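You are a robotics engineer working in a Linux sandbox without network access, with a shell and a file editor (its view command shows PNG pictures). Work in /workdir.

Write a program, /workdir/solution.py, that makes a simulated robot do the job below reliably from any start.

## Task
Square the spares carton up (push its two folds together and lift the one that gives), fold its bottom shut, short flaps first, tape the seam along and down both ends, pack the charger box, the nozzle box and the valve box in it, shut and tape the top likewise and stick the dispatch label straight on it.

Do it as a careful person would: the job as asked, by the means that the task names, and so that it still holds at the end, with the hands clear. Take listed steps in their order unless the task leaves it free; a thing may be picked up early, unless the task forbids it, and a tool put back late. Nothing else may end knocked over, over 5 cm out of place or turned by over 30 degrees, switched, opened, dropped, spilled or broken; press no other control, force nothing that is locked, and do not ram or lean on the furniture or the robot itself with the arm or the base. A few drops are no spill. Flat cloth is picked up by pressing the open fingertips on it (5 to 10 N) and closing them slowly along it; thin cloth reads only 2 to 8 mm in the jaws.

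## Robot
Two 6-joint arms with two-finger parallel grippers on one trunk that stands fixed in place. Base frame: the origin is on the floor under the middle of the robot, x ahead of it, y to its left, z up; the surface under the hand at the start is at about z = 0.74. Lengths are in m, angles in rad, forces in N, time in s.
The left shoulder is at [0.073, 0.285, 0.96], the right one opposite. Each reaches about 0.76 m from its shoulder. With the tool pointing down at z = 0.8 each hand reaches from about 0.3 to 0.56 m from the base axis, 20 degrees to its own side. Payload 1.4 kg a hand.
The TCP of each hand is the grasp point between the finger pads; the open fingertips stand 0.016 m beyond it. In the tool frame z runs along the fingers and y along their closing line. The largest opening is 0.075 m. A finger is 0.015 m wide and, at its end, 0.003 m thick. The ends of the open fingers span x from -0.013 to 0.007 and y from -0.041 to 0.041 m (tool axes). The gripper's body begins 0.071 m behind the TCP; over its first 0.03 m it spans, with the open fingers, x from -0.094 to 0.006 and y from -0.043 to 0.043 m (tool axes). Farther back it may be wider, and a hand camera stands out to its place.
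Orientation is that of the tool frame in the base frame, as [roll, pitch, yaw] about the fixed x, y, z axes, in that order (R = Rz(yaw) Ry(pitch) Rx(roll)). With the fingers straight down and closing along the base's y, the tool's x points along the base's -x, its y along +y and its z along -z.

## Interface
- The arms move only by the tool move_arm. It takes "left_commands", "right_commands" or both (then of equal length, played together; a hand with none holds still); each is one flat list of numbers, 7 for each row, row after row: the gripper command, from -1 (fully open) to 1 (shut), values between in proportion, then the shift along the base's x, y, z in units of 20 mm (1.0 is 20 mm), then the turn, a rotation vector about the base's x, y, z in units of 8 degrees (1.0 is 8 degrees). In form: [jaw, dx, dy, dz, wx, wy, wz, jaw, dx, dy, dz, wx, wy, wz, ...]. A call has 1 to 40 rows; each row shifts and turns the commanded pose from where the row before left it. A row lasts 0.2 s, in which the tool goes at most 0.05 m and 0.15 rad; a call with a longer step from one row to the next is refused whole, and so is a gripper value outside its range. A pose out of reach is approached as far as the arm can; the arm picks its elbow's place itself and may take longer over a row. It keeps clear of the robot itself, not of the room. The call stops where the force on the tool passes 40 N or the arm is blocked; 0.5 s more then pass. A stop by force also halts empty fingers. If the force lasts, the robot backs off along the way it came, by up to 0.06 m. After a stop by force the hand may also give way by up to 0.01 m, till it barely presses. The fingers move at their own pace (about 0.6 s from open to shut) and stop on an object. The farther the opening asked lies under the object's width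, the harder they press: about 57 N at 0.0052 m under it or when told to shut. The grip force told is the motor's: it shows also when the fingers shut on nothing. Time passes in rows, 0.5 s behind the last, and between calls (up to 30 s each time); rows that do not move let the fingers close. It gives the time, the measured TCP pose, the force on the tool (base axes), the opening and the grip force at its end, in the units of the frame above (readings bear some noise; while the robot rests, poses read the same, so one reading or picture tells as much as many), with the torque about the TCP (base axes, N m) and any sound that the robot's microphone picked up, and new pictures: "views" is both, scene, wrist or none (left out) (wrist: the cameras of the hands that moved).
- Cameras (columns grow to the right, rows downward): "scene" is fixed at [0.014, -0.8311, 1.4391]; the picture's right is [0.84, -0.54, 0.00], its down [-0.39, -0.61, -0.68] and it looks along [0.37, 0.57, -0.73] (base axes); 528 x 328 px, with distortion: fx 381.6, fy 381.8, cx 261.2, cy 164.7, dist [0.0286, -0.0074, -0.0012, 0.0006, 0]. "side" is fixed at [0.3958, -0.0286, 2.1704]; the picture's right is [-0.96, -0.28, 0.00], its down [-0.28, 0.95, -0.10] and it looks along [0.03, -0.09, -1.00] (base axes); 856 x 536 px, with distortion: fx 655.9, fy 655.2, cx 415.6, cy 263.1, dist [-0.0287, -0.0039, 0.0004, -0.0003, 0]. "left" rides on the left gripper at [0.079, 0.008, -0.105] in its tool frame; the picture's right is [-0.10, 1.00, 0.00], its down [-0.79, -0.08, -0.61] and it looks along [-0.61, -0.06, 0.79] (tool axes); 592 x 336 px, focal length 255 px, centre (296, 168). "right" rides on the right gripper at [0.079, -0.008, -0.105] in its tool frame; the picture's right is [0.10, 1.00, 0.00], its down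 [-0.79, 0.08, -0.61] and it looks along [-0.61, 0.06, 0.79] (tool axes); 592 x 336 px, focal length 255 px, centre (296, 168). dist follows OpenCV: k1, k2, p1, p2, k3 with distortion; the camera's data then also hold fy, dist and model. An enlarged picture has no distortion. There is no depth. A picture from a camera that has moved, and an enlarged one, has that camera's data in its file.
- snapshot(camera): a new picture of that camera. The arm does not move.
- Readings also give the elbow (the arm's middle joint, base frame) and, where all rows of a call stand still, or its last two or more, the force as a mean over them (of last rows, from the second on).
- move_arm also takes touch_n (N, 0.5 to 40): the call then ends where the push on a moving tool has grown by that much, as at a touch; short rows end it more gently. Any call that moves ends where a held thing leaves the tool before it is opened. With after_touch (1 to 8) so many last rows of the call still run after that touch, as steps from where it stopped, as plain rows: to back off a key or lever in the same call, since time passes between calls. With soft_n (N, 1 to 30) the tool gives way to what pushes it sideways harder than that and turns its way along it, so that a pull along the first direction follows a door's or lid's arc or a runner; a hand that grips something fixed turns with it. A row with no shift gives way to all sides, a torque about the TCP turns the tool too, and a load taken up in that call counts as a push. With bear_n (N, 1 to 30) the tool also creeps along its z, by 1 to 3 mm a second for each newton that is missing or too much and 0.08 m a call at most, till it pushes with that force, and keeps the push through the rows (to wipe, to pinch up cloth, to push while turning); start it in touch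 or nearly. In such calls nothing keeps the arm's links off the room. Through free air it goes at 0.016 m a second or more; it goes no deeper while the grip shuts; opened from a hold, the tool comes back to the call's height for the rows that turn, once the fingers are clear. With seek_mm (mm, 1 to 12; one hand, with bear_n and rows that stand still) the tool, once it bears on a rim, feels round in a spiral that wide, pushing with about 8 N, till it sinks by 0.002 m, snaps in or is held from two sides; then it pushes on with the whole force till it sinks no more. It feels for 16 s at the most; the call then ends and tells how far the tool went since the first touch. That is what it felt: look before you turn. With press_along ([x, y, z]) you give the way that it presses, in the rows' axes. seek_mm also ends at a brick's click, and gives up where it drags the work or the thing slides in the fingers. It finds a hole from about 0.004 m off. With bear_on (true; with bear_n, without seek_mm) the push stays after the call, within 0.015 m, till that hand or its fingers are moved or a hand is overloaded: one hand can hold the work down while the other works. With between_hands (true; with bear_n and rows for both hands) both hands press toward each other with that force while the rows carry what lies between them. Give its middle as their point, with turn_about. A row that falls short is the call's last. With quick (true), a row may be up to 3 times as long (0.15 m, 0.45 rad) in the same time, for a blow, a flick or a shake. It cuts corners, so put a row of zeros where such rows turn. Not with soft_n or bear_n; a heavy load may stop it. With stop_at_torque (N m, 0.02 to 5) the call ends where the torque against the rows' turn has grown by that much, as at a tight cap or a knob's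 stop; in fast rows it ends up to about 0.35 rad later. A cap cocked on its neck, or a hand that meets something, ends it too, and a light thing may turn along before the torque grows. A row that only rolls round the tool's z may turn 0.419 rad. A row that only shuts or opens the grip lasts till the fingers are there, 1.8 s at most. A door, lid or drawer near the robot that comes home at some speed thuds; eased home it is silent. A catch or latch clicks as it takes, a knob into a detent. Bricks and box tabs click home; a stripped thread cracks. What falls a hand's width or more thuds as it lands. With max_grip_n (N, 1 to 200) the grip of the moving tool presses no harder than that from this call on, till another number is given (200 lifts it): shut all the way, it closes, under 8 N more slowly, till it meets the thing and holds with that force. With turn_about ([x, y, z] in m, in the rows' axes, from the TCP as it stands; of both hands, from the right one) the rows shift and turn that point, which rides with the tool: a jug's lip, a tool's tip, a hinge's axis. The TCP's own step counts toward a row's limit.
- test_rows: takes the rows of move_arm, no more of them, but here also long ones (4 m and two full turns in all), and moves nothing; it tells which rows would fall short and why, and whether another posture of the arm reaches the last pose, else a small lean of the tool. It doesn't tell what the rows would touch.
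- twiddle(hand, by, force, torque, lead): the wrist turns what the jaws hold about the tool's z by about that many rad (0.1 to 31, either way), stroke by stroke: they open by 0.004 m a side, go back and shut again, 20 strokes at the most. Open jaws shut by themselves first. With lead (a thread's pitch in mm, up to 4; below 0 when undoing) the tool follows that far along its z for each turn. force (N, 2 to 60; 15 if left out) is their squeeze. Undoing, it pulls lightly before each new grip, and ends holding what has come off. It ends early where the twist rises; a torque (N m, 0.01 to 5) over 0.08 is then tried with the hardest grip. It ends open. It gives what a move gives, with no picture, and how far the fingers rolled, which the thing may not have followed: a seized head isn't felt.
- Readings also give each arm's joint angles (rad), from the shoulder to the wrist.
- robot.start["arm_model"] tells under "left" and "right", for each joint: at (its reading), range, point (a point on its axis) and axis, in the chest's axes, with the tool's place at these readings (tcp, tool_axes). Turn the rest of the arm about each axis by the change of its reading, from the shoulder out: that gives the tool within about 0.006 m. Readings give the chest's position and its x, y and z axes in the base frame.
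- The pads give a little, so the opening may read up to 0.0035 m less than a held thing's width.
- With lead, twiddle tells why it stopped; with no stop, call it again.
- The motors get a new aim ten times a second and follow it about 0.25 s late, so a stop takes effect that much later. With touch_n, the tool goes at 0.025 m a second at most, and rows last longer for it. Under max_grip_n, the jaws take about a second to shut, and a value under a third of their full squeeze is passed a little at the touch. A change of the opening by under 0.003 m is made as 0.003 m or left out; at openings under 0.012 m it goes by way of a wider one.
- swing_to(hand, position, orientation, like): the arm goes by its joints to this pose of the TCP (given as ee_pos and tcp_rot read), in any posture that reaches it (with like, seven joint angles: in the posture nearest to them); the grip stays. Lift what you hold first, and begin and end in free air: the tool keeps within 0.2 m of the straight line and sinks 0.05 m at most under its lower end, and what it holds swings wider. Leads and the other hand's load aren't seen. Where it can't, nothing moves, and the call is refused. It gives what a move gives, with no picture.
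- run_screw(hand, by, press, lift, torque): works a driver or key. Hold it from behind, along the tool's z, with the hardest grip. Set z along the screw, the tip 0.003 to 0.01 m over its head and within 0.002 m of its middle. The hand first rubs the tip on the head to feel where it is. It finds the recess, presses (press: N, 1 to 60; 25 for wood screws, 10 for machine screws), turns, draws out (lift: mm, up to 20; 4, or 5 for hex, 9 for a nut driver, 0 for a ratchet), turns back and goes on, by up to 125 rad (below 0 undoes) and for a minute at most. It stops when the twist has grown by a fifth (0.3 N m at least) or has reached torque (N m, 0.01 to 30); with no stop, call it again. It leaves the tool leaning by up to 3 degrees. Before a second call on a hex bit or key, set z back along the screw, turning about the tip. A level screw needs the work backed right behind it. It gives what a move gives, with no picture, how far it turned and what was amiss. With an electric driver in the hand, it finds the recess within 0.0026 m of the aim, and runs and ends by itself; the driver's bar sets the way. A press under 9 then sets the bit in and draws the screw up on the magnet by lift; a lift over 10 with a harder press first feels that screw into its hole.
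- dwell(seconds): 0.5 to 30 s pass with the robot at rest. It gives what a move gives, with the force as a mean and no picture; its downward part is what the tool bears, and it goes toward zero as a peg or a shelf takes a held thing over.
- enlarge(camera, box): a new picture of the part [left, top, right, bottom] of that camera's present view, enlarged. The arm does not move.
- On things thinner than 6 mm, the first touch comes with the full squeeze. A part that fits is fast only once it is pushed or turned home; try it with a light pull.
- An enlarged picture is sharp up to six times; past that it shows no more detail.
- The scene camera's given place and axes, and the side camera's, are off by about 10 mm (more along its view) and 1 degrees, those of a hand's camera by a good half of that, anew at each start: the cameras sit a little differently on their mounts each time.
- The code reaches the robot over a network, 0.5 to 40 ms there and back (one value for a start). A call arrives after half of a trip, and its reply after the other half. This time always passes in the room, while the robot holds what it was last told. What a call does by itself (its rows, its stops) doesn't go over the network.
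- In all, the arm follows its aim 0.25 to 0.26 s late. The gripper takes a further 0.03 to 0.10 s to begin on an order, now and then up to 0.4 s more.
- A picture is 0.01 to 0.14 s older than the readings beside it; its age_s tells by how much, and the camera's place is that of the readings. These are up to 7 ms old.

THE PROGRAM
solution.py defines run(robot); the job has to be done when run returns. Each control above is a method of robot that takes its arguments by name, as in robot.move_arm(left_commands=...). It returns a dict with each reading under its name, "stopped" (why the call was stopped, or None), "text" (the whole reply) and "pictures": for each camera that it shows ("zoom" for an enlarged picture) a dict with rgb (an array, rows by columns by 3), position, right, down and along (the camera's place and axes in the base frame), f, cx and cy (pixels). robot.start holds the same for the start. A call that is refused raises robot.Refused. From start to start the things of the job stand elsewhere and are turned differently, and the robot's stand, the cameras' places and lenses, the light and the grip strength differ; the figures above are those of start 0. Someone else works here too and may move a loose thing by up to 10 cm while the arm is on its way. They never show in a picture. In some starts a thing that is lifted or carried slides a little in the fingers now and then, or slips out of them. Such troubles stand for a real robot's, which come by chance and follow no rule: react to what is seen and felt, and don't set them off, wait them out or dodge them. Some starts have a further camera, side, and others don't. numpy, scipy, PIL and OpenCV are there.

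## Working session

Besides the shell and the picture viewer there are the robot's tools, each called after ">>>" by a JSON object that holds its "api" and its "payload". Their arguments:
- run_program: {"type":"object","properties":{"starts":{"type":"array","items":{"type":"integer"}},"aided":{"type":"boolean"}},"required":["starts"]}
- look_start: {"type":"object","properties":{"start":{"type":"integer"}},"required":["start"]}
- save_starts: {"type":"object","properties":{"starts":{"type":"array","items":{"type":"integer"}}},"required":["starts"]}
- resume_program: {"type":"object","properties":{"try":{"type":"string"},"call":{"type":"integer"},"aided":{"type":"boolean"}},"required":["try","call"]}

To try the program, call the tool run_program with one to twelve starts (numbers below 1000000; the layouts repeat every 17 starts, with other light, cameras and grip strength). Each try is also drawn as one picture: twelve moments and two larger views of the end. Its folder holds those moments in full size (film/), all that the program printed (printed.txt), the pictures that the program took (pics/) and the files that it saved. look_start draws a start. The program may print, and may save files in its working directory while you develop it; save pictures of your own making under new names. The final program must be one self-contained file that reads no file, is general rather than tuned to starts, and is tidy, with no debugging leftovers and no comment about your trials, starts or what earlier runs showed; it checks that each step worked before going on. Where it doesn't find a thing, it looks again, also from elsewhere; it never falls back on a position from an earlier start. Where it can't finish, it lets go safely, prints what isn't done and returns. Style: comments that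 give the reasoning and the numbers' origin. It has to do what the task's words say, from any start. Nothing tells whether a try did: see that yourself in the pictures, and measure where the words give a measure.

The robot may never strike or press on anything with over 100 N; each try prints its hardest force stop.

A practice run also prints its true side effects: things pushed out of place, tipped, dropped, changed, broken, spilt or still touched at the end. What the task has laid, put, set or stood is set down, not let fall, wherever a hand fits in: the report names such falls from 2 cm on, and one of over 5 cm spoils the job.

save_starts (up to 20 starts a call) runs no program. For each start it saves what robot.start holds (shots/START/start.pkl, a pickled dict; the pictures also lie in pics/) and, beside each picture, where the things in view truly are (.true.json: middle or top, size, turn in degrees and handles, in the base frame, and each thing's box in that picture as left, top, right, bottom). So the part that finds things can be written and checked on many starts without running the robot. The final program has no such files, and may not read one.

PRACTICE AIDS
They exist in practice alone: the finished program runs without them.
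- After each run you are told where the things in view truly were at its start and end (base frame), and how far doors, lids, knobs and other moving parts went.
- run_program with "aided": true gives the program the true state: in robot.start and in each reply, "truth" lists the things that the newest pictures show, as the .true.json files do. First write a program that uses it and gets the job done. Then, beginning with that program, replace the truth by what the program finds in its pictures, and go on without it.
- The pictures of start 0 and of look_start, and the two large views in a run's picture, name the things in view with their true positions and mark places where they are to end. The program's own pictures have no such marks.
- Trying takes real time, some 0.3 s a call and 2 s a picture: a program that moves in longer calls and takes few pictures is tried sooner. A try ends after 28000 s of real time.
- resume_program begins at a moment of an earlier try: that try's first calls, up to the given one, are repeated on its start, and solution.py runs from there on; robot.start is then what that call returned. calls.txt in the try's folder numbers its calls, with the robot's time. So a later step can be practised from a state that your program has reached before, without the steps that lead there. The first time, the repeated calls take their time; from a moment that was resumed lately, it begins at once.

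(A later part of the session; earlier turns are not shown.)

>>> {"api": "run_program", "payload": {"starts": [50,24,36,42,22,28,30,17], "aided": true}}

```text
start 50: the program ran to its end; ended at 2095 s after 1568 calls; force stops 0; side effects: none; picture: runs/097_start50/film.png
truly, at the start (base frame, m): spares carton middle [0.443, -0.134, 0.742], turned -79.0 degrees; charger box middle [0.685, 0.214, 0.76], turned 179.0 degrees; spares carton inside top [0.4, -0.142, 0.828], turned -79.0 degrees; nozzle box middle [0.485, 0.296, 0.756], turned 49.0 degrees; valve box middle [0.428, 0.122, 0.758], turned -2.0 degrees; dispatch label middle [0.629, 0.089, 0.815], turned -82.0 degrees; spares carton left bottom flap middle [0.348, -0.117, 0.749], turned to 0.0 degrees (shut 90.0, open 0.0); spares carton front bottom flap middle [0.351, -0.152, 0.742], turned to 0.0 degrees (shut 90.0, open 0.0); spares carton left wall middle [0.436, -0.099, 0.749], turned to 2.0 degrees (shut 90.0, open 0.0); spares carton left top flap middle [0.525, -0.082, 0.749], turned to 0.0 degrees (shut 90.0, open 0.0); spares carton back bottom flap middle [0.385, -0.319, 0.752], turned to 0.0 degrees (shut 90.0, open 0.0); spares carton front top flap middle [0.535, -0.115, 0.742], turned to 0.0 degrees (shut 90.0, open 0.0); spares carton back wall middle [0.477, -0.3, 0.752], turned to 178.0 degrees (shut 90.0, open 0.0); spares carton right bottom flap middle [0.395, -0.352, 0.745], turned to -0.0 degrees (shut 90.0, open 0.0); spares carton right wall middle [0.484, -0.335, 0.745], turned to 2.0 degrees (shut 90.0, open 0.0)
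truly, at the end (base frame, m): spares carton middle [0.517, -0.154, 0.792], turned -62.0 degrees; dispatch label middle [0.483, -0.178, 0.845], turned -153.0 degrees; spares carton back top flap middle [0.402, -0.216, 0.843], turned to 90.2 degrees (shut 90.0, open 0.0); spares carton back wall middle [0.364, -0.237, 0.792], turned to 90.8 degrees (shut 90.0, open 0.0); spares carton right top flap middle [0.477, -0.265, 0.839], turned to 90.0 degrees (shut 90.0, open 0.0); spares carton left top flap middle [0.404, -0.125, 0.833], turned to 97.9 degrees (shut 90.0, open 0.0); spares carton front top flap middle [0.479, -0.174, 0.843], turned to 90.3 degrees (shut 90.0, open 0.0); spares carton left wall middle [0.384, -0.087, 0.792], turned to 89.2 degrees (shut 90.0, open 0.0); spares carton right wall middle [0.497, -0.303, 0.792], turned to 89.2 degrees (shut 90.0, open 0.0)
truly, parts that move: spares carton left bottom flap turns from 90 (shut) to 0 (open) degrees: 0 at the start, -2 to 163.5 on the way, 91 at the end; spares carton front bottom flap turns from 90 (shut) to 0 (open) degrees: 0 at the start, -4.6 to 90.4 on the way, 90 at the end; spares carton left wall turns from 90 (shut) to 0 (open) degrees: 2 at the start, 2 to 135 on the way, 89.2 at the end; spares carton left top flap turns from 90 (shut) to 0 (open) degrees: 0 at the start, 0 to 163.1 on the way, 97.9 at the end; spares carton back bottom flap turns from 90 (shut) to 0 (open) degrees: 0 at the start, -16.1 to 90.3 on the way, 90 at the end; spares carton front top flap turns from 90 (shut) to 0 (open) degrees: 0 at the start, -5.9 to 90.3 on the way, 90.3 at the end; spares carton back wall turns from 90 (shut) to 0 (open) degrees: 178 at the start, 45 to 178 on the way, 90.8 at the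 end; spares carton right bottom flap turns from 90 (shut) to 0 (open) degrees: -0 at the start, -0.1 to 153.8 on the way, 89.7 at the end
pack_box: the carton is not where it was
seal: the roller is off its way
put_back: the right hand did not arrive
put_back: the right hand did not arrive
put_back: the right hand did not arrive
put_back: the right hand did not arrive
put_back: the right hand did not arrive
put_back: the right hand did not arrive
put_back: the right hand did not arrive
put_back: the right hand did not arrive

start 24: the program ran to its end; ended at 2200 s after 1520 calls; force stops 0; side effects: none; picture: runs/097_start24/film.png
truly, at the start (base frame, m): spares carton middle [0.356, -0.132, 0.742], turned -76.0 degrees; charger box middle [0.205, 0.171, 0.76], turned -97.0 degrees; spares carton inside top [0.312, -0.143, 0.828], turned -76.0 degrees; nozzle box middle [0.425, 0.226, 0.756], turned -19.0 degrees; valve box middle [0.565, 0.156, 0.758], turned 74.0 degrees; dispatch label middle [0.364, 0.084, 0.815], turned -92.0 degrees; spares carton left bottom flap middle [0.26, -0.12, 0.749], turned to 0.0 degrees (shut 90.0, open 0.0); spares carton left wall middle [0.347, -0.098, 0.749], turned to 2.0 degrees (shut 90.0, open 0.0); spares carton front bottom flap middle [0.265, -0.155, 0.742], turned to 0.0 degrees (shut 90.0, open 0.0); spares carton left top flap middle [0.434, -0.076, 0.749], turned to 0.0 degrees (shut 90.0, open 0.0); spares carton front top flap middle [0.447, -0.109, 0.742], turned to 0.0 degrees (shut 90.0, open 0.0); label feeder middle [0.39, 0.084, 0.777], turned -92.0 degrees; spares carton back wall middle [0.398, -0.296, 0.752], turned to 178.0 degrees (shut 90.0, open 0.0); spares carton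 back bottom flap middle [0.307, -0.32, 0.752], turned to 0.0 degrees (shut 90.0, open 0.0); spares carton back top flap middle [0.488, -0.273, 0.752], turned to 0.0 degrees (shut 90.0, open 0.0); spares carton right top flap middle [0.493, -0.308, 0.745], turned to -0.0 degrees (shut 90.0, open 0.0)
truly, at the end (base frame, m): spares carton middle [0.444, -0.164, 0.792], turned -64.0 degrees; dispatch label middle [0.406, -0.189, 0.845], turned -154.0 degrees; spares carton back top flap middle [0.327, -0.222, 0.843], turned to 90.1 degrees (shut 90.0, open 0.0); spares carton back wall middle [0.288, -0.241, 0.792], turned to 90.5 degrees (shut 90.0, open 0.0); spares carton right top flap middle [0.4, -0.274, 0.839], turned to 89.8 degrees (shut 90.0, open 0.0); spares carton left top flap middle [0.332, -0.131, 0.835], turned to 95.8 degrees (shut 90.0, open 0.0); spares carton front top flap middle [0.405, -0.183, 0.843], turned to 90.1 degrees (shut 90.0, open 0.0); spares carton right wall middle [0.419, -0.312, 0.792], turned to 89.4 degrees (shut 90.0, open 0.0); spares carton left wall middle [0.313, -0.093, 0.792], turned to 89.4 degrees (shut 90.0, open 0.0); label feeder middle [0.39, 0.084, 0.777], turned -91.0 degrees; red tape gun middle [0.353, -0.622, 0.769], turned 23.0 degrees
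truly, parts that move: spares carton left bottom flap turns from 90 (shut) to 0 (open) degrees: 0 at the start, 0 to 155.5 on the way, 89.7 at the end; spares carton left wall turns from 90 (shut) to 0 (open) degrees: 2 at the start, 2 to 135 on the way, 89.4 at the end; spares carton front bottom flap turns from 90 (shut) to 0 (open) degrees: 0 at the start, -4.9 to 90.3 on the way, 90 at the end; spares carton left top flap turns from 90 (shut) to 0 (open) degrees: 0 at the start, 0 to 162.2 on the way, 95.8 at the end; spares carton front top flap turns from 90 (shut) to 0 (open) degrees: 0 at the start, -9.2 to 90.3 on the way, 90.1 at the end; spares carton back wall turns from 90 (shut) to 0 (open) degrees: 178 at the start, 45 to 178 on the way, 90.5 at the end; spares carton back bottom flap turns from 90 (shut) to 0 (open) degrees: 0 at the start, -28.6 to 90.3 on the way, 90 at the end; spares carton back top flap turns from 90 (shut) to 0 (open) degrees: 0 at the start, -5.1 to 90.3 on the way, 90.1 at the end
pack_box: the charger box was missed
pack_box: a move was stopped: stopped in row 5 (left hand): the held thing left the tool; the commanded pose is now the measured one
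put_back: the left hand has lost its hold
pack_box: an arm fell short
pack_box: a move was stopped: stopped in row 17 (left hand): the arm was blocked (hand on something outside); the commanded pose is now the measured one
pack_box: a move was stopped: stopped in row 5 (right hand): the held thing left the tool; the commanded pose is now the measured one

start 36: the program ran to its end; ended at 1757 s after 1288 calls; force stops 1, the hardest at 43 N; side effects: none; picture: runs/097_start36/film.png
truly, at the start (base frame, m): spares carton middle [0.395, -0.185, 0.742], turned -90.0 degrees; charger box middle [0.471, 0.163, 0.76], turned 59.0 degrees; spares carton inside top [0.35, -0.185, 0.828], turned -90.0 degrees; nozzle box middle [0.304, 0.056, 0.756], turned 134.0 degrees; valve box middle [0.292, 0.18, 0.758], turned 37.0 degrees; dispatch label middle [0.53, 0.02, 0.815], turned -90.0 degrees; spares carton front bottom flap middle [0.301, -0.185, 0.742], turned to 0.0 degrees (shut 90.0, open 0.0); spares carton left bottom flap middle [0.305, -0.15, 0.749], turned to 0.0 degrees (shut 90.0, open 0.0); spares carton left wall middle [0.395, -0.15, 0.749], turned to 2.0 degrees (shut 90.0, open 0.0); spares carton back bottom flap middle [0.301, -0.355, 0.752], turned to 0.0 degrees (shut 90.0, open 0.0); spares carton back wall middle [0.395, -0.355, 0.752], turned to 178.0 degrees (shut 90.0, open 0.0); spares carton left top flap middle [0.485, -0.15, 0.749], turned to 0.0 degrees (shut 90.0, open 0.0); spares carton front top flap middle [0.489, -0.185, 0.742], turned to 0.0 degrees (shut 90.0, open 0.0); spares carton back top flap middle [0.489, -0.355, 0.752], turned to 0.0 degrees (shut 90.0, open 0.0); label feeder middle [0.556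, 0.02, 0.777], turned -90.0 degrees
truly, at the end (base frame, m): spares carton middle [0.477, -0.181, 0.792], turned -64.0 degrees; dispatch label middle [0.436, -0.202, 0.845], turned -154.0 degrees; spares carton back top flap middle [0.36, -0.24, 0.843], turned to 90.2 degrees (shut 90.0, open 0.0); spares carton back wall middle [0.321, -0.258, 0.792], turned to 90.8 degrees (shut 90.0, open 0.0); spares carton right top flap middle [0.433, -0.291, 0.839], turned to 89.9 degrees (shut 90.0, open 0.0); spares carton left top flap middle [0.365, -0.148, 0.833], turned to 98.8 degrees (shut 90.0, open 0.0); spares carton front top flap middle [0.438, -0.2, 0.843], turned to 90.2 degrees (shut 90.0, open 0.0); spares carton right wall middle [0.452, -0.329, 0.792], turned to 89.2 degrees (shut 90.0, open 0.0); spares carton left wall middle [0.346, -0.11, 0.792], turned to 89.2 degrees (shut 90.0, open 0.0)
truly, parts that move: spares carton front bottom flap turns from 90 (shut) to 0 (open) degrees: 0 at the start, -5.6 to 90.4 on the way, 90 at the end; spares carton left bottom flap turns from 90 (shut) to 0 (open) degrees: 0 at the start, -0.3 to 162.1 on the way, 92 at the end; spares carton left wall turns from 90 (shut) to 0 (open) degrees: 2 at the start, 2 to 135 on the way, 89.2 at the end; spares carton back bottom flap turns from 90 (shut) to 0 (open) degrees: 0 at the start, -28.2 to 90.3 on the way, 90 at the end; spares carton back wall turns from 90 (shut) to 0 (open) degrees: 178 at the start, 45 to 178 on the way, 90.8 at the end; spares carton left top flap turns from 90 (shut) to 0 (open) degrees: 0 at the start, 0 to 166.9 on the way, 98.8 at the end; spares carton front top flap turns from 90 (shut) to 0 (open) degrees: 0 at the start, -12.1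 to 90.3 on the way, 90.2 at the end; spares carton back top flap turns from 90 (shut) to 0 (open) degrees: 0 at the start, -5.5 to 90.3 on the way, 90.2 at the end
square: a move was stopped: stopped in row 6 (left hand): the force on the tool passed its limit at 43 N (the readings are from after the stop); the commanded pose is now the measured one
seal: the roller is off its way

start 42: the program ran to its end; ended at 1643 s after 1127 calls; force stops 0; side effects: valve box was let fall 4 cm into its place; picture: runs/097_start42/film.png
truly, at the start (base frame, m): spares carton middle [0.292, -0.15, 0.742], turned -64.0 degrees; charger box middle [0.525, 0.242, 0.76], turned -161.0 degrees; spares carton inside top [0.252, -0.17, 0.828], turned -64.0 degrees; nozzle box middle [0.248, 0.149, 0.756], turned 68.0 degrees; valve box middle [0.347, 0.23, 0.758], turned 90.0 degrees; dispatch label middle [0.381, 0.084, 0.815], turned -86.0 degrees; spares carton left wall middle [0.277, -0.119, 0.749], turned to 2.0 degrees (shut 90.0, open 0.0); spares carton left top flap middle [0.358, -0.08, 0.749], turned to 0.0 degrees (shut 90.0, open 0.0); spares carton front top flap middle [0.377, -0.11, 0.742], turned to 0.0 degrees (shut 90.0, open 0.0); label feeder middle [0.407, 0.086, 0.777], turned -86.0 degrees; spares carton left bottom flap middle [0.196, -0.158, 0.749], turned to 0.0 degrees (shut 90.0, open 0.0); spares carton front bottom flap middle [0.208, -0.191, 0.742], turned to 0.0 degrees (shut 90.0, open 0.0); spares carton back wall middle [0.366, -0.303, 0.752], turned to 178.0 degrees (shut 90.0, open 0.0); spares carton back top flap middle [0.45, -0.263, 0.752], turned to 0.0 degrees (shut 90.0, open 0.0); spares carton back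 bottom flap middle [0.281, -0.344, 0.752], turned to 0.0 degrees (shut 90.0, open 0.0); spares carton right bottom flap middle [0.3, -0.374, 0.745], turned to -0.0 degrees (shut 90.0, open 0.0)
truly, at the end (base frame, m): spares carton middle [0.428, -0.176, 0.792], turned -63.0 degrees; dispatch label middle [0.392, -0.198, 0.845], turned -152.0 degrees; spares carton back top flap middle [0.312, -0.238, 0.843], turned to 90.1 degrees (shut 90.0, open 0.0); spares carton back wall middle [0.274, -0.258, 0.792], turned to 90.8 degrees (shut 90.0, open 0.0); spares carton right top flap middle [0.386, -0.287, 0.839], turned to 89.9 degrees (shut 90.0, open 0.0); spares carton left top flap middle [0.315, -0.147, 0.838], turned to 92.2 degrees (shut 90.0, open 0.0); spares carton front top flap middle [0.389, -0.196, 0.843], turned to 90.2 degrees (shut 90.0, open 0.0); spares carton right wall middle [0.406, -0.325, 0.792], turned to 89.2 degrees (shut 90.0, open 0.0); spares carton left wall middle [0.295, -0.109, 0.792], turned to 89.2 degrees (shut 90.0, open 0.0); label feeder middle [0.407, 0.086, 0.777], turned -86.0 degrees; red tape gun middle [0.437, -0.556, 0.769], turned 19.0 degrees
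truly, parts that move: spares carton left wall turns from 90 (shut) to 0 (open) degrees: 2 at the start, 2 to 135 on the way, 89.2 at the end; spares carton left top flap turns from 90 (shut) to 0 (open) degrees: 0 at the start, 0 to 158.1 on the way, 92.2 at the end; spares carton front top flap turns from 90 (shut) to 0 (open) degrees: 0 at the start, -11 to 90.3 on the way, 90.2 at the end; spares carton left bottom flap turns from 90 (shut) to 0 (open) degrees: 0 at the start, 0 to 156.6 on the way, 89.7 at the end; spares carton front bottom flap turns from 90 (shut) to 0 (open) degrees: 0 at the start, -5 to 90.3 on the way, 90 at the end; spares carton back wall turns from 90 (shut) to 0 (open) degrees: 178 at the start, 45 to 178 on the way, 90.8 at the end; spares carton back top flap turns from 90 (shut) to 0 (open) degrees: 0 at the start, -5 to 90.3 on the way, 90.1 at the end; spares carton back bottom flap turns from 90 (shut) to 0 (open) degrees: 0 at the start, -28.9 to 90.3 on the way, 90 at the end
stand_up: an arm fell short

start 22: the program ran to its end; ended at 1561 s after 1138 calls; force stops 0; side effects: none; picture: runs/097_start22/film.png
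truly, at the start (base frame, m): spares carton middle [0.438, -0.132, 0.742], turned -74.0 degrees; charger box middle [0.341, 0.161, 0.76], turned -58.0 degrees; spares carton inside top [0.395, -0.144, 0.828], turned -74.0 degrees; nozzle box middle [0.45, 0.173, 0.756], turned -93.0 degrees; valve box middle [0.425, 0.288, 0.758], turned 66.0 degrees; dispatch label middle [0.545, 0.111, 0.815], turned -108.0 degrees; spares carton front bottom flap middle [0.347, -0.158, 0.742], turned to 0.0 degrees (shut 90.0, open 0.0); spares carton left bottom flap middle [0.342, -0.123, 0.749], turned to 0.0 degrees (shut 90.0, open 0.0); spares carton left wall middle [0.428, -0.099, 0.749], turned to 2.0 degrees (shut 90.0, open 0.0); spares carton back bottom flap middle [0.393, -0.321, 0.752], turned to 0.0 degrees (shut 90.0, open 0.0); spares carton back wall middle [0.484, -0.296, 0.752], turned to 178.0 degrees (shut 90.0, open 0.0); spares carton right bottom flap middle [0.407, -0.354, 0.745], turned to -0.0 degrees (shut 90.0, open 0.0); spares carton left top flap middle [0.515, -0.074, 0.749], turned to 0.0 degrees (shut 90.0, open 0.0); spares carton front top flap middle [0.528, -0.107, 0.742], turned to 0.0 degrees (shut 90.0, open 0.0); label feeder middle [0.57, 0.104, 0.777], turned -108.0 degrees; spares carton right wall middle [0.493, -0.33, 0.745], turned to 2.0 degrees (shut 90.0, open 0.0)
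truly, at the end (base frame, m): spares carton middle [0.458, -0.165, 0.792], turned -62.0 degrees; dispatch label middle [0.419, -0.191, 0.845], turned -152.0 degrees; spares carton back top flap middle [0.344, -0.228, 0.843], turned to 90.2 degrees (shut 90.0, open 0.0); spares carton back wall middle [0.306, -0.248, 0.792], turned to 90.8 degrees (shut 90.0, open 0.0); spares carton right top flap middle [0.419, -0.276, 0.839], turned to 90.0 degrees (shut 90.0, open 0.0); spares carton left top flap middle [0.345, -0.137, 0.834], turned to 97.1 degrees (shut 90.0, open 0.0); spares carton front top flap middle [0.42, -0.185, 0.843], turned to 90.2 degrees (shut 90.0, open 0.0); spares carton right wall middle [0.44, -0.314, 0.792], turned to 89.2 degrees (shut 90.0, open 0.0); spares carton left wall middle [0.325, -0.099, 0.792], turned to 89.2 degrees (shut 90.0, open 0.0)
truly, parts that move: spares carton front bottom flap turns from 90 (shut) to 0 (open) degrees: 0 at the start, -4.2 to 90.3 on the way, 90 at the end; spares carton left bottom flap turns from 90 (shut) to 0 (open) degrees: 0 at the start, -3.8 to 154.3 on the way, 89.7 at the end; spares carton left wall turns from 90 (shut) to 0 (open) degrees: 2 at the start, 2 to 135 on the way, 89.2 at the end; spares carton back bottom flap turns from 90 (shut) to 0 (open) degrees: 0 at the start, -29.7 to 90.4 on the way, 90 at the end; spares carton back wall turns from 90 (shut) to 0 (open) degrees: 178 at the start, 45 to 178 on the way, 90.8 at the end; spares carton right bottom flap turns from 90 (shut) to 0 (open) degrees: -0 at the start, -0.8 to 156.7 on the way, 89.7 at the end; spares carton left top flap turns from 90 (shut) to 0 (open) degrees: 0 at the start, 0 to 166 on the way, 97.1 at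 the end; spares carton front top flap turns from 90 (shut) to 0 (open) degrees: 0 at the start, -7.3 to 90.3 on the way, 90.2 at the end
pack_box: the charger box was moved

start 28: the program ran to its end; ended at 1336 s after 861 calls; force stops 0; side effects: none; picture: runs/097_start28/film.png
truly, at the start (base frame, m): spares carton middle [0.371, -0.146, 0.742], turned -97.0 degrees; charger box middle [0.301, 0.107, 0.76], turned -82.0 degrees; spares carton inside top [0.327, -0.141, 0.828], turned -97.0 degrees; nozzle box middle [0.459, 0.054, 0.756], turned 70.0 degrees; valve box middle [0.378, 0.246, 0.758], turned 113.0 degrees; dispatch label middle [0.578, 0.09, 0.815], turned -119.0 degrees; spares carton left bottom flap middle [0.286, -0.101, 0.749], turned to 0.0 degrees (shut 90.0, open 0.0); spares carton front bottom flap middle [0.278, -0.135, 0.742], turned to 0.0 degrees (shut 90.0, open 0.0); spares carton left wall middle [0.375, -0.111, 0.749], turned to 2.0 degrees (shut 90.0, open 0.0); spares carton back bottom flap middle [0.258, -0.304, 0.752], turned to 0.0 degrees (shut 90.0, open 0.0); spares carton back wall middle [0.351, -0.315, 0.752], turned to 178.0 degrees (shut 90.0, open 0.0); spares carton left top flap middle [0.465, -0.122, 0.749], turned to 0.0 degrees (shut 90.0, open 0.0); spares carton front top flap middle [0.464, -0.157, 0.742], turned to 0.0 degrees (shut 90.0, open 0.0); spares carton back top flap middle [0.445, -0.326, 0.752], turned to 0.0 degrees (shut 90.0, open 0.0); label feeder middle [0.601, 0.078, 0.777], turned -119.0 degrees
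truly, at the end (base frame, m): spares carton middle [0.716, -0.136, 0.792], turned -87.0 degrees; charger box middle [0.301, 0.107, 0.76], turned -82.0 degrees; spares carton inside top [0.629, -0.142, 0.748], turned -87.0 degrees; nozzle box middle [0.459, 0.054, 0.756], turned 70.0 degrees; valve box middle [0.378, 0.246, 0.758], turned 113.0 degrees; dispatch label middle [0.578, 0.09, 0.815], turned -119.0 degrees; spares carton back top flap middle [0.543, -0.153, 0.886], turned to 0.7 degrees (shut 90.0, open 0.0)
truly, parts that move: spares carton left bottom flap turns from 90 (shut) to 0 (open) degrees: 0 at the start, -4.4 to 163.9 on the way, 95.9 at the end; spares carton front bottom flap turns from 90 (shut) to 0 (open) degrees: 0 at the start, -4.4 to 90.5 on the way, 90.4 at the end; spares carton left wall turns from 90 (shut) to 0 (open) degrees: 2 at the start, 2 to 135 on the way, 87.7 at the end; spares carton back bottom flap turns from 90 (shut) to 0 (open) degrees: 0 at the start, -27.1 to 90.3 on the way, 90.3 at the end; spares carton back wall turns from 90 (shut) to 0 (open) degrees: 178 at the start, 45 to 178 on the way, 92.3 at the end; spares carton left top flap turns from 90 (shut) to 0 (open) degrees: 0 at the start, 0 to 0.1 on the way, 0.1 at the end; spares carton front top flap turns from 90 (shut) to 0 (open) degrees: 0 at the start, -0.6 to 8.1 on the way, 1 at the end; spares carton back top flap turns from 90 (shut) to 0 (open) degrees: 0 at the start, -0.1 to 3.4 on the way, 0.7 at the end
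lay_down: the carton is not as it should be
take_stock: the carton is not as it should be
stand_up: the carton is not where it was
take_stock: the carton is not as it should be
stand_up: the flap was missed
take_stock: the carton is not as it should be
stand_up: the flap was missed
take_stock: the carton is not as it should be
stand_up: the flap was missed
take_stock: the carton is not as it should be
stand_up: the flap was missed
take_stock: the carton is not as it should be
stand_up: the flap was missed
take_stock: the carton is not as it should be

start 30: the program ran to its end; ended at 1625 s after 1179 calls; force stops 0; side effects: none; picture: runs/097_start30/film.png
truly, at the start (base frame, m): spares carton middle [0.416, -0.183, 0.742], turned -78.0 degrees; charger box middle [0.542, 0.272, 0.76], turned 33.0 degrees; spares carton inside top [0.373, -0.193, 0.828], turned -78.0 degrees; nozzle box middle [0.34, 0.076, 0.756], turned -5.0 degrees; valve box middle [0.349, 0.194, 0.758], turned 171.0 degrees; dispatch label middle [0.598, 0.122, 0.815], turned -84.0 degrees; spares carton left bottom flap middle [0.321, -0.168, 0.749], turned to 0.0 degrees (shut 90.0, open 0.0); spares carton front bottom flap middle [0.325, -0.203, 0.742], turned to 0.0 degrees (shut 90.0, open 0.0); spares carton left wall middle [0.409, -0.149, 0.749], turned to 2.0 degrees (shut 90.0, open 0.0); spares carton back bottom flap middle [0.36, -0.369, 0.752], turned to 0.0 degrees (shut 90.0, open 0.0); spares carton left top flap middle [0.497, -0.13, 0.749], turned to 0.0 degrees (shut 90.0, open 0.0); spares carton back wall middle [0.452, -0.349, 0.752], turned to 178.0 degrees (shut 90.0, open 0.0); spares carton front top flap middle [0.508, -0.164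, 0.742], turned to 0.0 degrees (shut 90.0, open 0.0); spares carton right bottom flap middle [0.371, -0.403, 0.745], turned to -0.0 degrees (shut 90.0, open 0.0); spares carton back top flap middle [0.543, -0.33, 0.752], turned to 0.0 degrees (shut 90.0, open 0.0); label feeder middle [0.624, 0.125, 0.777], turned -84.0 degrees
truly, at the end (base frame, m): spares carton middle [0.479, -0.159, 0.792], turned -64.0 degrees; dispatch label middle [0.443, -0.181, 0.845], turned -154.0 degrees; spares carton back top flap middle [0.363, -0.218, 0.843], turned to 90.2 degrees (shut 90.0, open 0.0); spares carton back wall middle [0.324, -0.237, 0.792], turned to 90.8 degrees (shut 90.0, open 0.0); spares carton right top flap middle [0.435, -0.269, 0.839], turned to 89.9 degrees (shut 90.0, open 0.0); spares carton left top flap middle [0.367, -0.127, 0.839], turned to 90.7 degrees (shut 90.0, open 0.0); spares carton front top flap middle [0.44, -0.178, 0.843], turned to 90.2 degrees (shut 90.0, open 0.0); spares carton right wall middle [0.455, -0.307, 0.792], turned to 89.2 degrees (shut 90.0, open 0.0); spares carton left wall middle [0.348, -0.088, 0.792], turned to 89.2 degrees (shut 90.0, open 0.0)
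truly, parts that move: spares carton left bottom flap turns from 90 (shut) to 0 (open) degrees: 0 at the start, 0 to 166.8 on the way, 96.4 at the end; spares carton front bottom flap turns from 90 (shut) to 0 (open) degrees: 0 at the start, -5.1 to 90.5 on the way, 90 at the end; spares carton left wall turns from 90 (shut) to 0 (open) degrees: 2 at the start, 2 to 135 on the way, 89.2 at the end; spares carton back bottom flap turns from 90 (shut) to 0 (open) degrees: 0 at the start, -28.4 to 90.3 on the way, 90 at the end; spares carton left top flap turns from 90 (shut) to 0 (open) degrees: 0 at the start, -0.1 to 154.9 on the way, 90.7 at the end; spares carton back wall turns from 90 (shut) to 0 (open) degrees: 178 at the start, 45 to 178 on the way, 90.8 at the end; spares carton front top flap turns from 90 (shut) to 0 (open) degrees: 0 at the start, -12.3 to 90.3 on the way, 90.2 at the end; spares carton right bottom flap turns from 90 (shut) to 0 (open) degrees: -0 at the start, -0.4 to 151.5 on the way, 89.7 at the end

start 17: the program ran to its end; ended at 1807 s after 1284 calls; force stops 0; side effects: valve box was let fall 2 cm into its place; picture: runs/097_start17/film.png
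truly, at the start (base frame, m): spares carton middle [0.322, -0.272, 0.742], turned -80.0 degrees; charger box middle [0.295, -0.054, 0.76], turned 86.0 degrees; spares carton inside top [0.278, -0.28, 0.828], turned -80.0 degrees; nozzle box middle [0.295, 0.219, 0.756], turned 100.0 degrees; valve box middle [0.3, 0.092, 0.758], turned -172.0 degrees; dispatch label middle [0.508, 0.052, 0.815], turned -117.0 degrees; spares carton left wall middle [0.316, -0.238, 0.749], turned to 2.0 degrees (shut 90.0, open 0.0); spares carton left bottom flap middle [0.227, -0.253, 0.749], turned to 0.0 degrees (shut 90.0, open 0.0); spares carton front bottom flap middle [0.23, -0.289, 0.742], turned to 0.0 degrees (shut 90.0, open 0.0); spares carton left top flap middle [0.405, -0.222, 0.749], turned to 0.0 degrees (shut 90.0, open 0.0); spares carton front top flap middle [0.415, -0.256, 0.742], turned to 0.0 degrees (shut 90.0, open 0.0); spares carton back wall middle [0.351, -0.44, 0.752], turned to 178.0 degrees (shut 90.0, open 0.0); spares carton back bottom flap middle [0.259, -0.456, 0.752], turned to 0.0 degrees (shut 90.0, open 0.0); label feeder middle [0.532, 0.04, 0.777], turned -117.0 degrees; spares carton back top flap middle [0.444, -0.424, 0.752], turned to 0.0 degrees (shut 90.0, open 0.0); spares carton right wall middle [0.357, -0.475, 0.745], turned to 2.0 degrees (shut 90.0, open 0.0)
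truly, at the end (base frame, m): spares carton middle [0.458, -0.179, 0.792], turned -62.0 degrees; dispatch label middle [0.425, -0.201, 0.845], turned -152.0 degrees; spares carton back top flap middle [0.344, -0.242, 0.843], turned to 90.2 degrees (shut 90.0, open 0.0); spares carton back wall middle [0.306, -0.262, 0.792], turned to 90.8 degrees (shut 90.0, open 0.0); spares carton right top flap middle [0.418, -0.291, 0.839], turned to 89.9 degrees (shut 90.0, open 0.0); spares carton left top flap middle [0.345, -0.151, 0.836], turned to 93.9 degrees (shut 90.0, open 0.0); spares carton front top flap middle [0.42, -0.199, 0.843], turned to 90.2 degrees (shut 90.0, open 0.0); spares carton left wall middle [0.325, -0.113, 0.792], turned to 89.2 degrees (shut 90.0, open 0.0); spares carton right wall middle [0.439, -0.329, 0.792], turned to 89.2 degrees (shut 90.0, open 0.0)
truly, parts that move: spares carton left wall turns from 90 (shut) to 0 (open) degrees: 2 at the start, 2 to 135 on the way, 89.2 at the end; spares carton left bottom flap turns from 90 (shut) to 0 (open) degrees: 0 at the start, -1.4 to 151.1 on the way, 89.7 at the end; spares carton front bottom flap turns from 90 (shut) to 0 (open) degrees: 0 at the start, -5.1 to 90.3 on the way, 90 at the end; spares carton left top flap turns from 90 (shut) to 0 (open) degrees: 0 at the start, -0.1 to 160.8 on the way, 93.9 at the end; spares carton front top flap turns from 90 (shut) to 0 (open) degrees: 0 at the start, -4.6 to 90.3 on the way, 90.2 at the end; spares carton back wall turns from 90 (shut) to 0 (open) degrees: 178 at the start, 45 to 178 on the way, 90.8 at the end; spares carton back bottom flap turns from 90 (shut) to 0 (open) degrees: 0 at the start, -16.7 to 90.3 on the way, 90 at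 the end; spares carton back top flap turns from 90 (shut) to 0 (open) degrees: 0 at the start, -5.2 to 90.3 on the way, 90.2 at the end
pack_box: the carton is not where it was
tidy_gun: an arm fell short
tidy_gun: an arm fell short
```

```bash
cd /workdir; for s in 50 24 36 42 22 28 30 17; do echo "== $s"; grep -E "trouble|DONE" runs/097_start$s/log.txt | cut -c1-220; done
```

```text
== 50
[69 142s] DONE survey 0 |  |
[112 228s] DONE square 0 |  |
[133 269s] DONE stand_up 0 |  |
[457 615s] DONE shut 0 |  |
[604 801s] DONE seal 0 |  |
[626 834s] DONE lay_down 1 |  |
[647 870s] DONE stand_up 1 |  |
[712 968s] DONE pack_box charger box 1 |  |
[765 1045s] trouble: the carton is not where it was ['work:2953', 'attempt:2937', 'pack_box:2519', 'glance:1332']
[838 1152s] DONE pack_box nozzle box 1 |  |
[873 1208s] DONE pack_box valve box 1 |  |
[1101 1431s] DONE shut 1 |  |
[1205 1549s] trouble: the roller is off its way ['attempt:2937', 'seal:2298', 'tape:2254', 'roll:2205']
[1212 1570s] trouble: the right hand did not arrive ['put_back:2896', 'return_gun:2168', 'travel:1070', 'travel:564']
[1235 1601s] trouble: the right hand did not arrive ['put_back:2896', 'return_gun:2168', 'travel:1070', 'travel:564']
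[1242 1615s] trouble: the right hand did not arrive ['put_back:2896', 'return_gun:2168', 'travel:1070', 'travel:564']
[1265 1649s] trouble: the right hand did not arrive ['put_back:2896', 'return_gun:2168', 'travel:1070', 'travel:564']
[1272 1662s] trouble: the right hand did not arrive ['put_back:2896', 'return_gun:2168', 'travel:1070', 'travel:564']
[1296 1698s] trouble: the right hand did not arrive ['put_back:2896', 'return_gun:2168', 'travel:1070', 'travel:564']
[1303 1712s] trouble: the right hand did not arrive ['put_back:2896', 'return_gun:2168', 'travel:1070', 'travel:564']
[1313 1727s] trouble: the right hand did not arrive ['put_back:2896', 'return_gun:2168', 'travel:1070', 'travel:564']
[1487 1956s] DONE seal 1 |  |
[1508 1996s] DONE take_label 2 |  |
[1530 2043s] DONE stick_label 2 |  |
[1561 2085s] DONE tidy_gun 2 |  |
[1567 2090s] DONE tidy_gun 2 |  |
== 24
[69 141s] DONE survey 0 |  |
[155 357s] DONE square 0 |  |
[176 399s] DONE stand_up 0 |  |
[438 683s] DONE shut 0 |  |
[560 847s] DONE seal 0 |  |
[582 884s] DONE lay_down 1 |  |
[603 920s] DONE stand_up 1 |  |
[620 952s] trouble: the charger box was missed ['work:2953', 'attempt:2937', 'pack_box:2511', 'take_box:2463']
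[666 1029s] trouble: a move was stopped: stopped in row 5 (left hand): the held thing left the tool; the commanded pose is now the measured one ['pack_box:2511', 'take_box:2467', 'move:452', 'play:406']
[677 1043s] trouble: the left hand has lost its hold ['put_back:2896', 'put_box:2496', 'see_box:2471', 'see_held:1353']
[720 1119s] trouble: an arm fell short ['take_box:2460', 'move:452', 'play:409', 'fell_short:420']
[801 1236s] trouble: a move was stopped: stopped in row 17 (left hand): the arm was blocked (hand on something outside); the commanded pose is now the measured one ['pack_box:2522', 'set_down:2477', 'move:452', 'play:406
[906 1388s] DONE pack_box charger box 1 |  |
[971 1485s] DONE pack_box nozzle box 1 |  |
[1029 1573s] trouble: a move was stopped: stopped in row 5 (right hand): the held thing left the tool; the commanded pose is now the measured one ['pack_box:2522', 'set_down:2480', 'move:452', 'play:406']
[1135 1732s] DONE pack_box valve box 1 |  |
[1314 1901s] DONE shut 1 |  |
[1438 2058s] DONE seal 1 |  |
[1460 2103s] DONE take_label 2 |  |
[1482 2150s] DONE stick_label 2 |  |
[1513 2190s] DONE tidy_gun 2 |  |
[1519 2195s] DONE tidy_gun 2 |  |
== 36
[68 139s] DONE survey 0 |  |
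[90 172s] trouble: a move was stopped: stopped in row 6 (left hand): the force on the tool passed its limit at 43 N (the readings are from after the stop); the commanded ['square:1645', 'go:1619', 'move:452', 'play:406']
[152 293s] DONE square 0 |  |
[173 334s] DONE stand_up 0 |  |
[484 676s] DONE shut 0 |  |
[619 855s] DONE seal 0 |  |
[641 893s] DONE lay_down 1 |  |
[662 930s] DONE stand_up 1 |  |
[727 1024s] DONE pack_box charger box 1 |  |
[763 1088s] DONE pack_box nozzle box 1 |  |
[799 1148s] DONE pack_box valve box 1 |  |
[979 1324s] DONE shut 1 |  |
[1055 1417s] trouble: the roller is off its way ['attempt:2937', 'seal:2298', 'tape:2254', 'roll:2205']
[1206 1618s] DONE seal 1 |  |
[1228 1658s] DONE take_label 2 |  |
[1250 1708s] DONE stick_label 2 |  |
[1281 1747s] DONE tidy_gun 2 |  |
[1287 1751s] DONE tidy_gun 2 |  |
== 42
[68 140s] DONE survey 0 |  |
[146 332s] DONE square 0 |  |
[167 374s] DONE stand_up 0 |  |
[444 682s] DONE shut 0 |  |
[559 843s] DONE seal 0 |  |
[581 877s] DONE lay_down 1 |  |
[595 906s] trouble: an arm fell short ['stand_up:1728', 'grip:457', 'play:409', 'fell_short:420']
[655 1008s] DONE pack_box charger box 1 |  |
[690 1067s] DONE pack_box nozzle box 1 |  |
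[756 1165s] DONE pack_box valve box 1 |  |
[933 1343s] DONE shut 1 |  |
[1048 1500s] DONE seal 1 |  |
[1069 1543s] DONE take_label 2 |  |
[1091 1591s] DONE stick_label 2 |  |
[1120 1632s] DONE tidy_gun 2 |  |
[1126 1637s] DONE tidy_gun 2 |  |
== 22
[68 139s] DONE survey 0 |  |
[101 198s] DONE square 0 |  |
[122 240s] DONE stand_up 0 |  |
[406 552s] DONE shut 0 |  |
[540 734s] DONE seal 0 |  |
[562 772s] DONE lay_down 1 |  |
[583 809s] DONE stand_up 1 |  |
[594 832s] trouble: the charger box was moved ['attempt:2937', 'pack_box:2517', 'take_box:2456', 'glance:1337']
[655 930s] DONE pack_box charger box 1 |  |
[719 1022s] DONE pack_box nozzle box 1 |  |
[755 1079s] DONE pack_box valve box 1 |  |
[936 1268s] DONE shut 1 |  |
[1057 1426s] DONE seal 1 |  |
[1078 1465s] DONE take_label 2 |  |
[1100 1511s] DONE stick_label 2 |  |
[1131 1552s] DONE tidy_gun 2 |  |
[1137 1556s] DONE tidy_gun 2 |  |
== 28
[69 140s] DONE survey 0 |  |
[102 197s] DONE square 0 |  |
[123 241s] DONE stand_up 0 |  |
[449 603s] DONE shut 0 |  |
[566 758s] DONE seal 0 |  |
[602 808s] trouble: the carton is not as it should be ['work:2953', 'attempt:2937', 'lay_down:2383', 'see_carton:1462']
[629 860s] trouble: the carton is not as it should be ['work:2955', 'attempt:2937', 'take_stock:2904', 'see_carton:1462']
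[636 884s] trouble: the carton is not where it was ['work:2953', 'attempt:2937', 'stand_up:1715', 'glance:1332']
[663 933s] trouble: the carton is not as it should be ['work:2955', 'attempt:2937', 'take_stock:2904', 'see_carton:1462']
[674 965s] trouble: the flap was missed ['work:2953', 'attempt:2937', 'stand_up:1723']
[701 1011s] trouble: the carton is not as it should be ['work:2955', 'attempt:2937', 'take_stock:2904', 'see_carton:1462']
[712 1040s] trouble: the flap was missed ['work:2953', 'attempt:2937', 'stand_up:1723']
[739 1087s] trouble: the carton is not as it should be ['work:2955', 'attempt:2937', 'take_stock:2904', 'see_carton:1462']
[750 1118s] trouble: the flap was missed ['work:2953', 'attempt:2937', 'stand_up:1723']
[777 1163s] trouble: the carton is not as it should be ['work:2955', 'attempt:2937', 'take_stock:2904', 'see_carton:1462']
[788 1190s] trouble: the flap was missed ['work:2953', 'attempt:2937', 'stand_up:1723']
[815 1235s] trouble: the carton is not as it should be ['work:2955', 'attempt:2937', 'take_stock:2904', 'see_carton:1462']
[826 1263s] trouble: the flap was missed ['work:2953', 'attempt:2937', 'stand_up:1723']
[853 1308s] trouble: the carton is not as it should be ['work:2955', 'attempt:2937', 'take_stock:2904', 'see_carton:1462']
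[859 1321s] DONE tidy_gun 1 |  |
== 30
[68 136s] DONE survey 0 |  |
[101 192s] DONE square 0 |  |
[122 235s] DONE stand_up 0 |  |
[438 578s] DONE shut 0 |  |
[573 764s] DONE seal 0 |  |
[667 933s] DONE lay_down 1 |  |
[688 971s] DONE stand_up 1 |  |
[724 1027s] DONE pack_box charger box 1 |  |
[759 1083s] DONE pack_box nozzle box 1 |  |
[794 1141s] DONE pack_box valve box 1 |  |
[978 1325s] DONE shut 1 |  |
[1097 1482s] DONE seal 1 |  |
[1119 1525s] DONE take_label 2 |  |
[1141 1573s] DONE stick_label 2 |  |
[1172 1615s] DONE tidy_gun 2 |  |
[1178 1619s] DONE tidy_gun 2 |  |
== 17
[68 136s] DONE survey 0 |  |
[112 246s] DONE square 0 |  |
[133 287s] DONE stand_up 0 |  |
[408 595s] DONE shut 0 |  |
[547 778s] DONE seal 0 |  |
[569 813s] DONE lay_down 1 |  |
[590 854s] DONE stand_up 1 |  |
[612 894s] trouble: the carton is not where it was ['work:2953', 'attempt:2937', 'pack_box:2519', 'glance:1332']
[714 1052s] DONE pack_box charger box 1 |  |
[764 1136s] DONE pack_box nozzle box 1 |  |
[799 1193s] DONE pack_box valve box 1 |  |
[984 1370s] DONE shut 1 |  |
[1100 1524s] DONE seal 1 |  |
[1121 1564s] DONE take_label 2 |  |
[1143 1611s] DONE stick_label 2 |  |
[1167 1646s] trouble: an arm fell short ['leave_gun:2098', 'grip:457', 'play:409', 'fell_short:420']
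[1218 1716s] trouble: an arm fell short ['leave_gun:2098', 'grip:457', 'play:409', 'fell_short:420']
[1276 1792s] DONE tidy_gun 2 |  |
[1282 1796s] DONE tidy_gun 2 |  |
```

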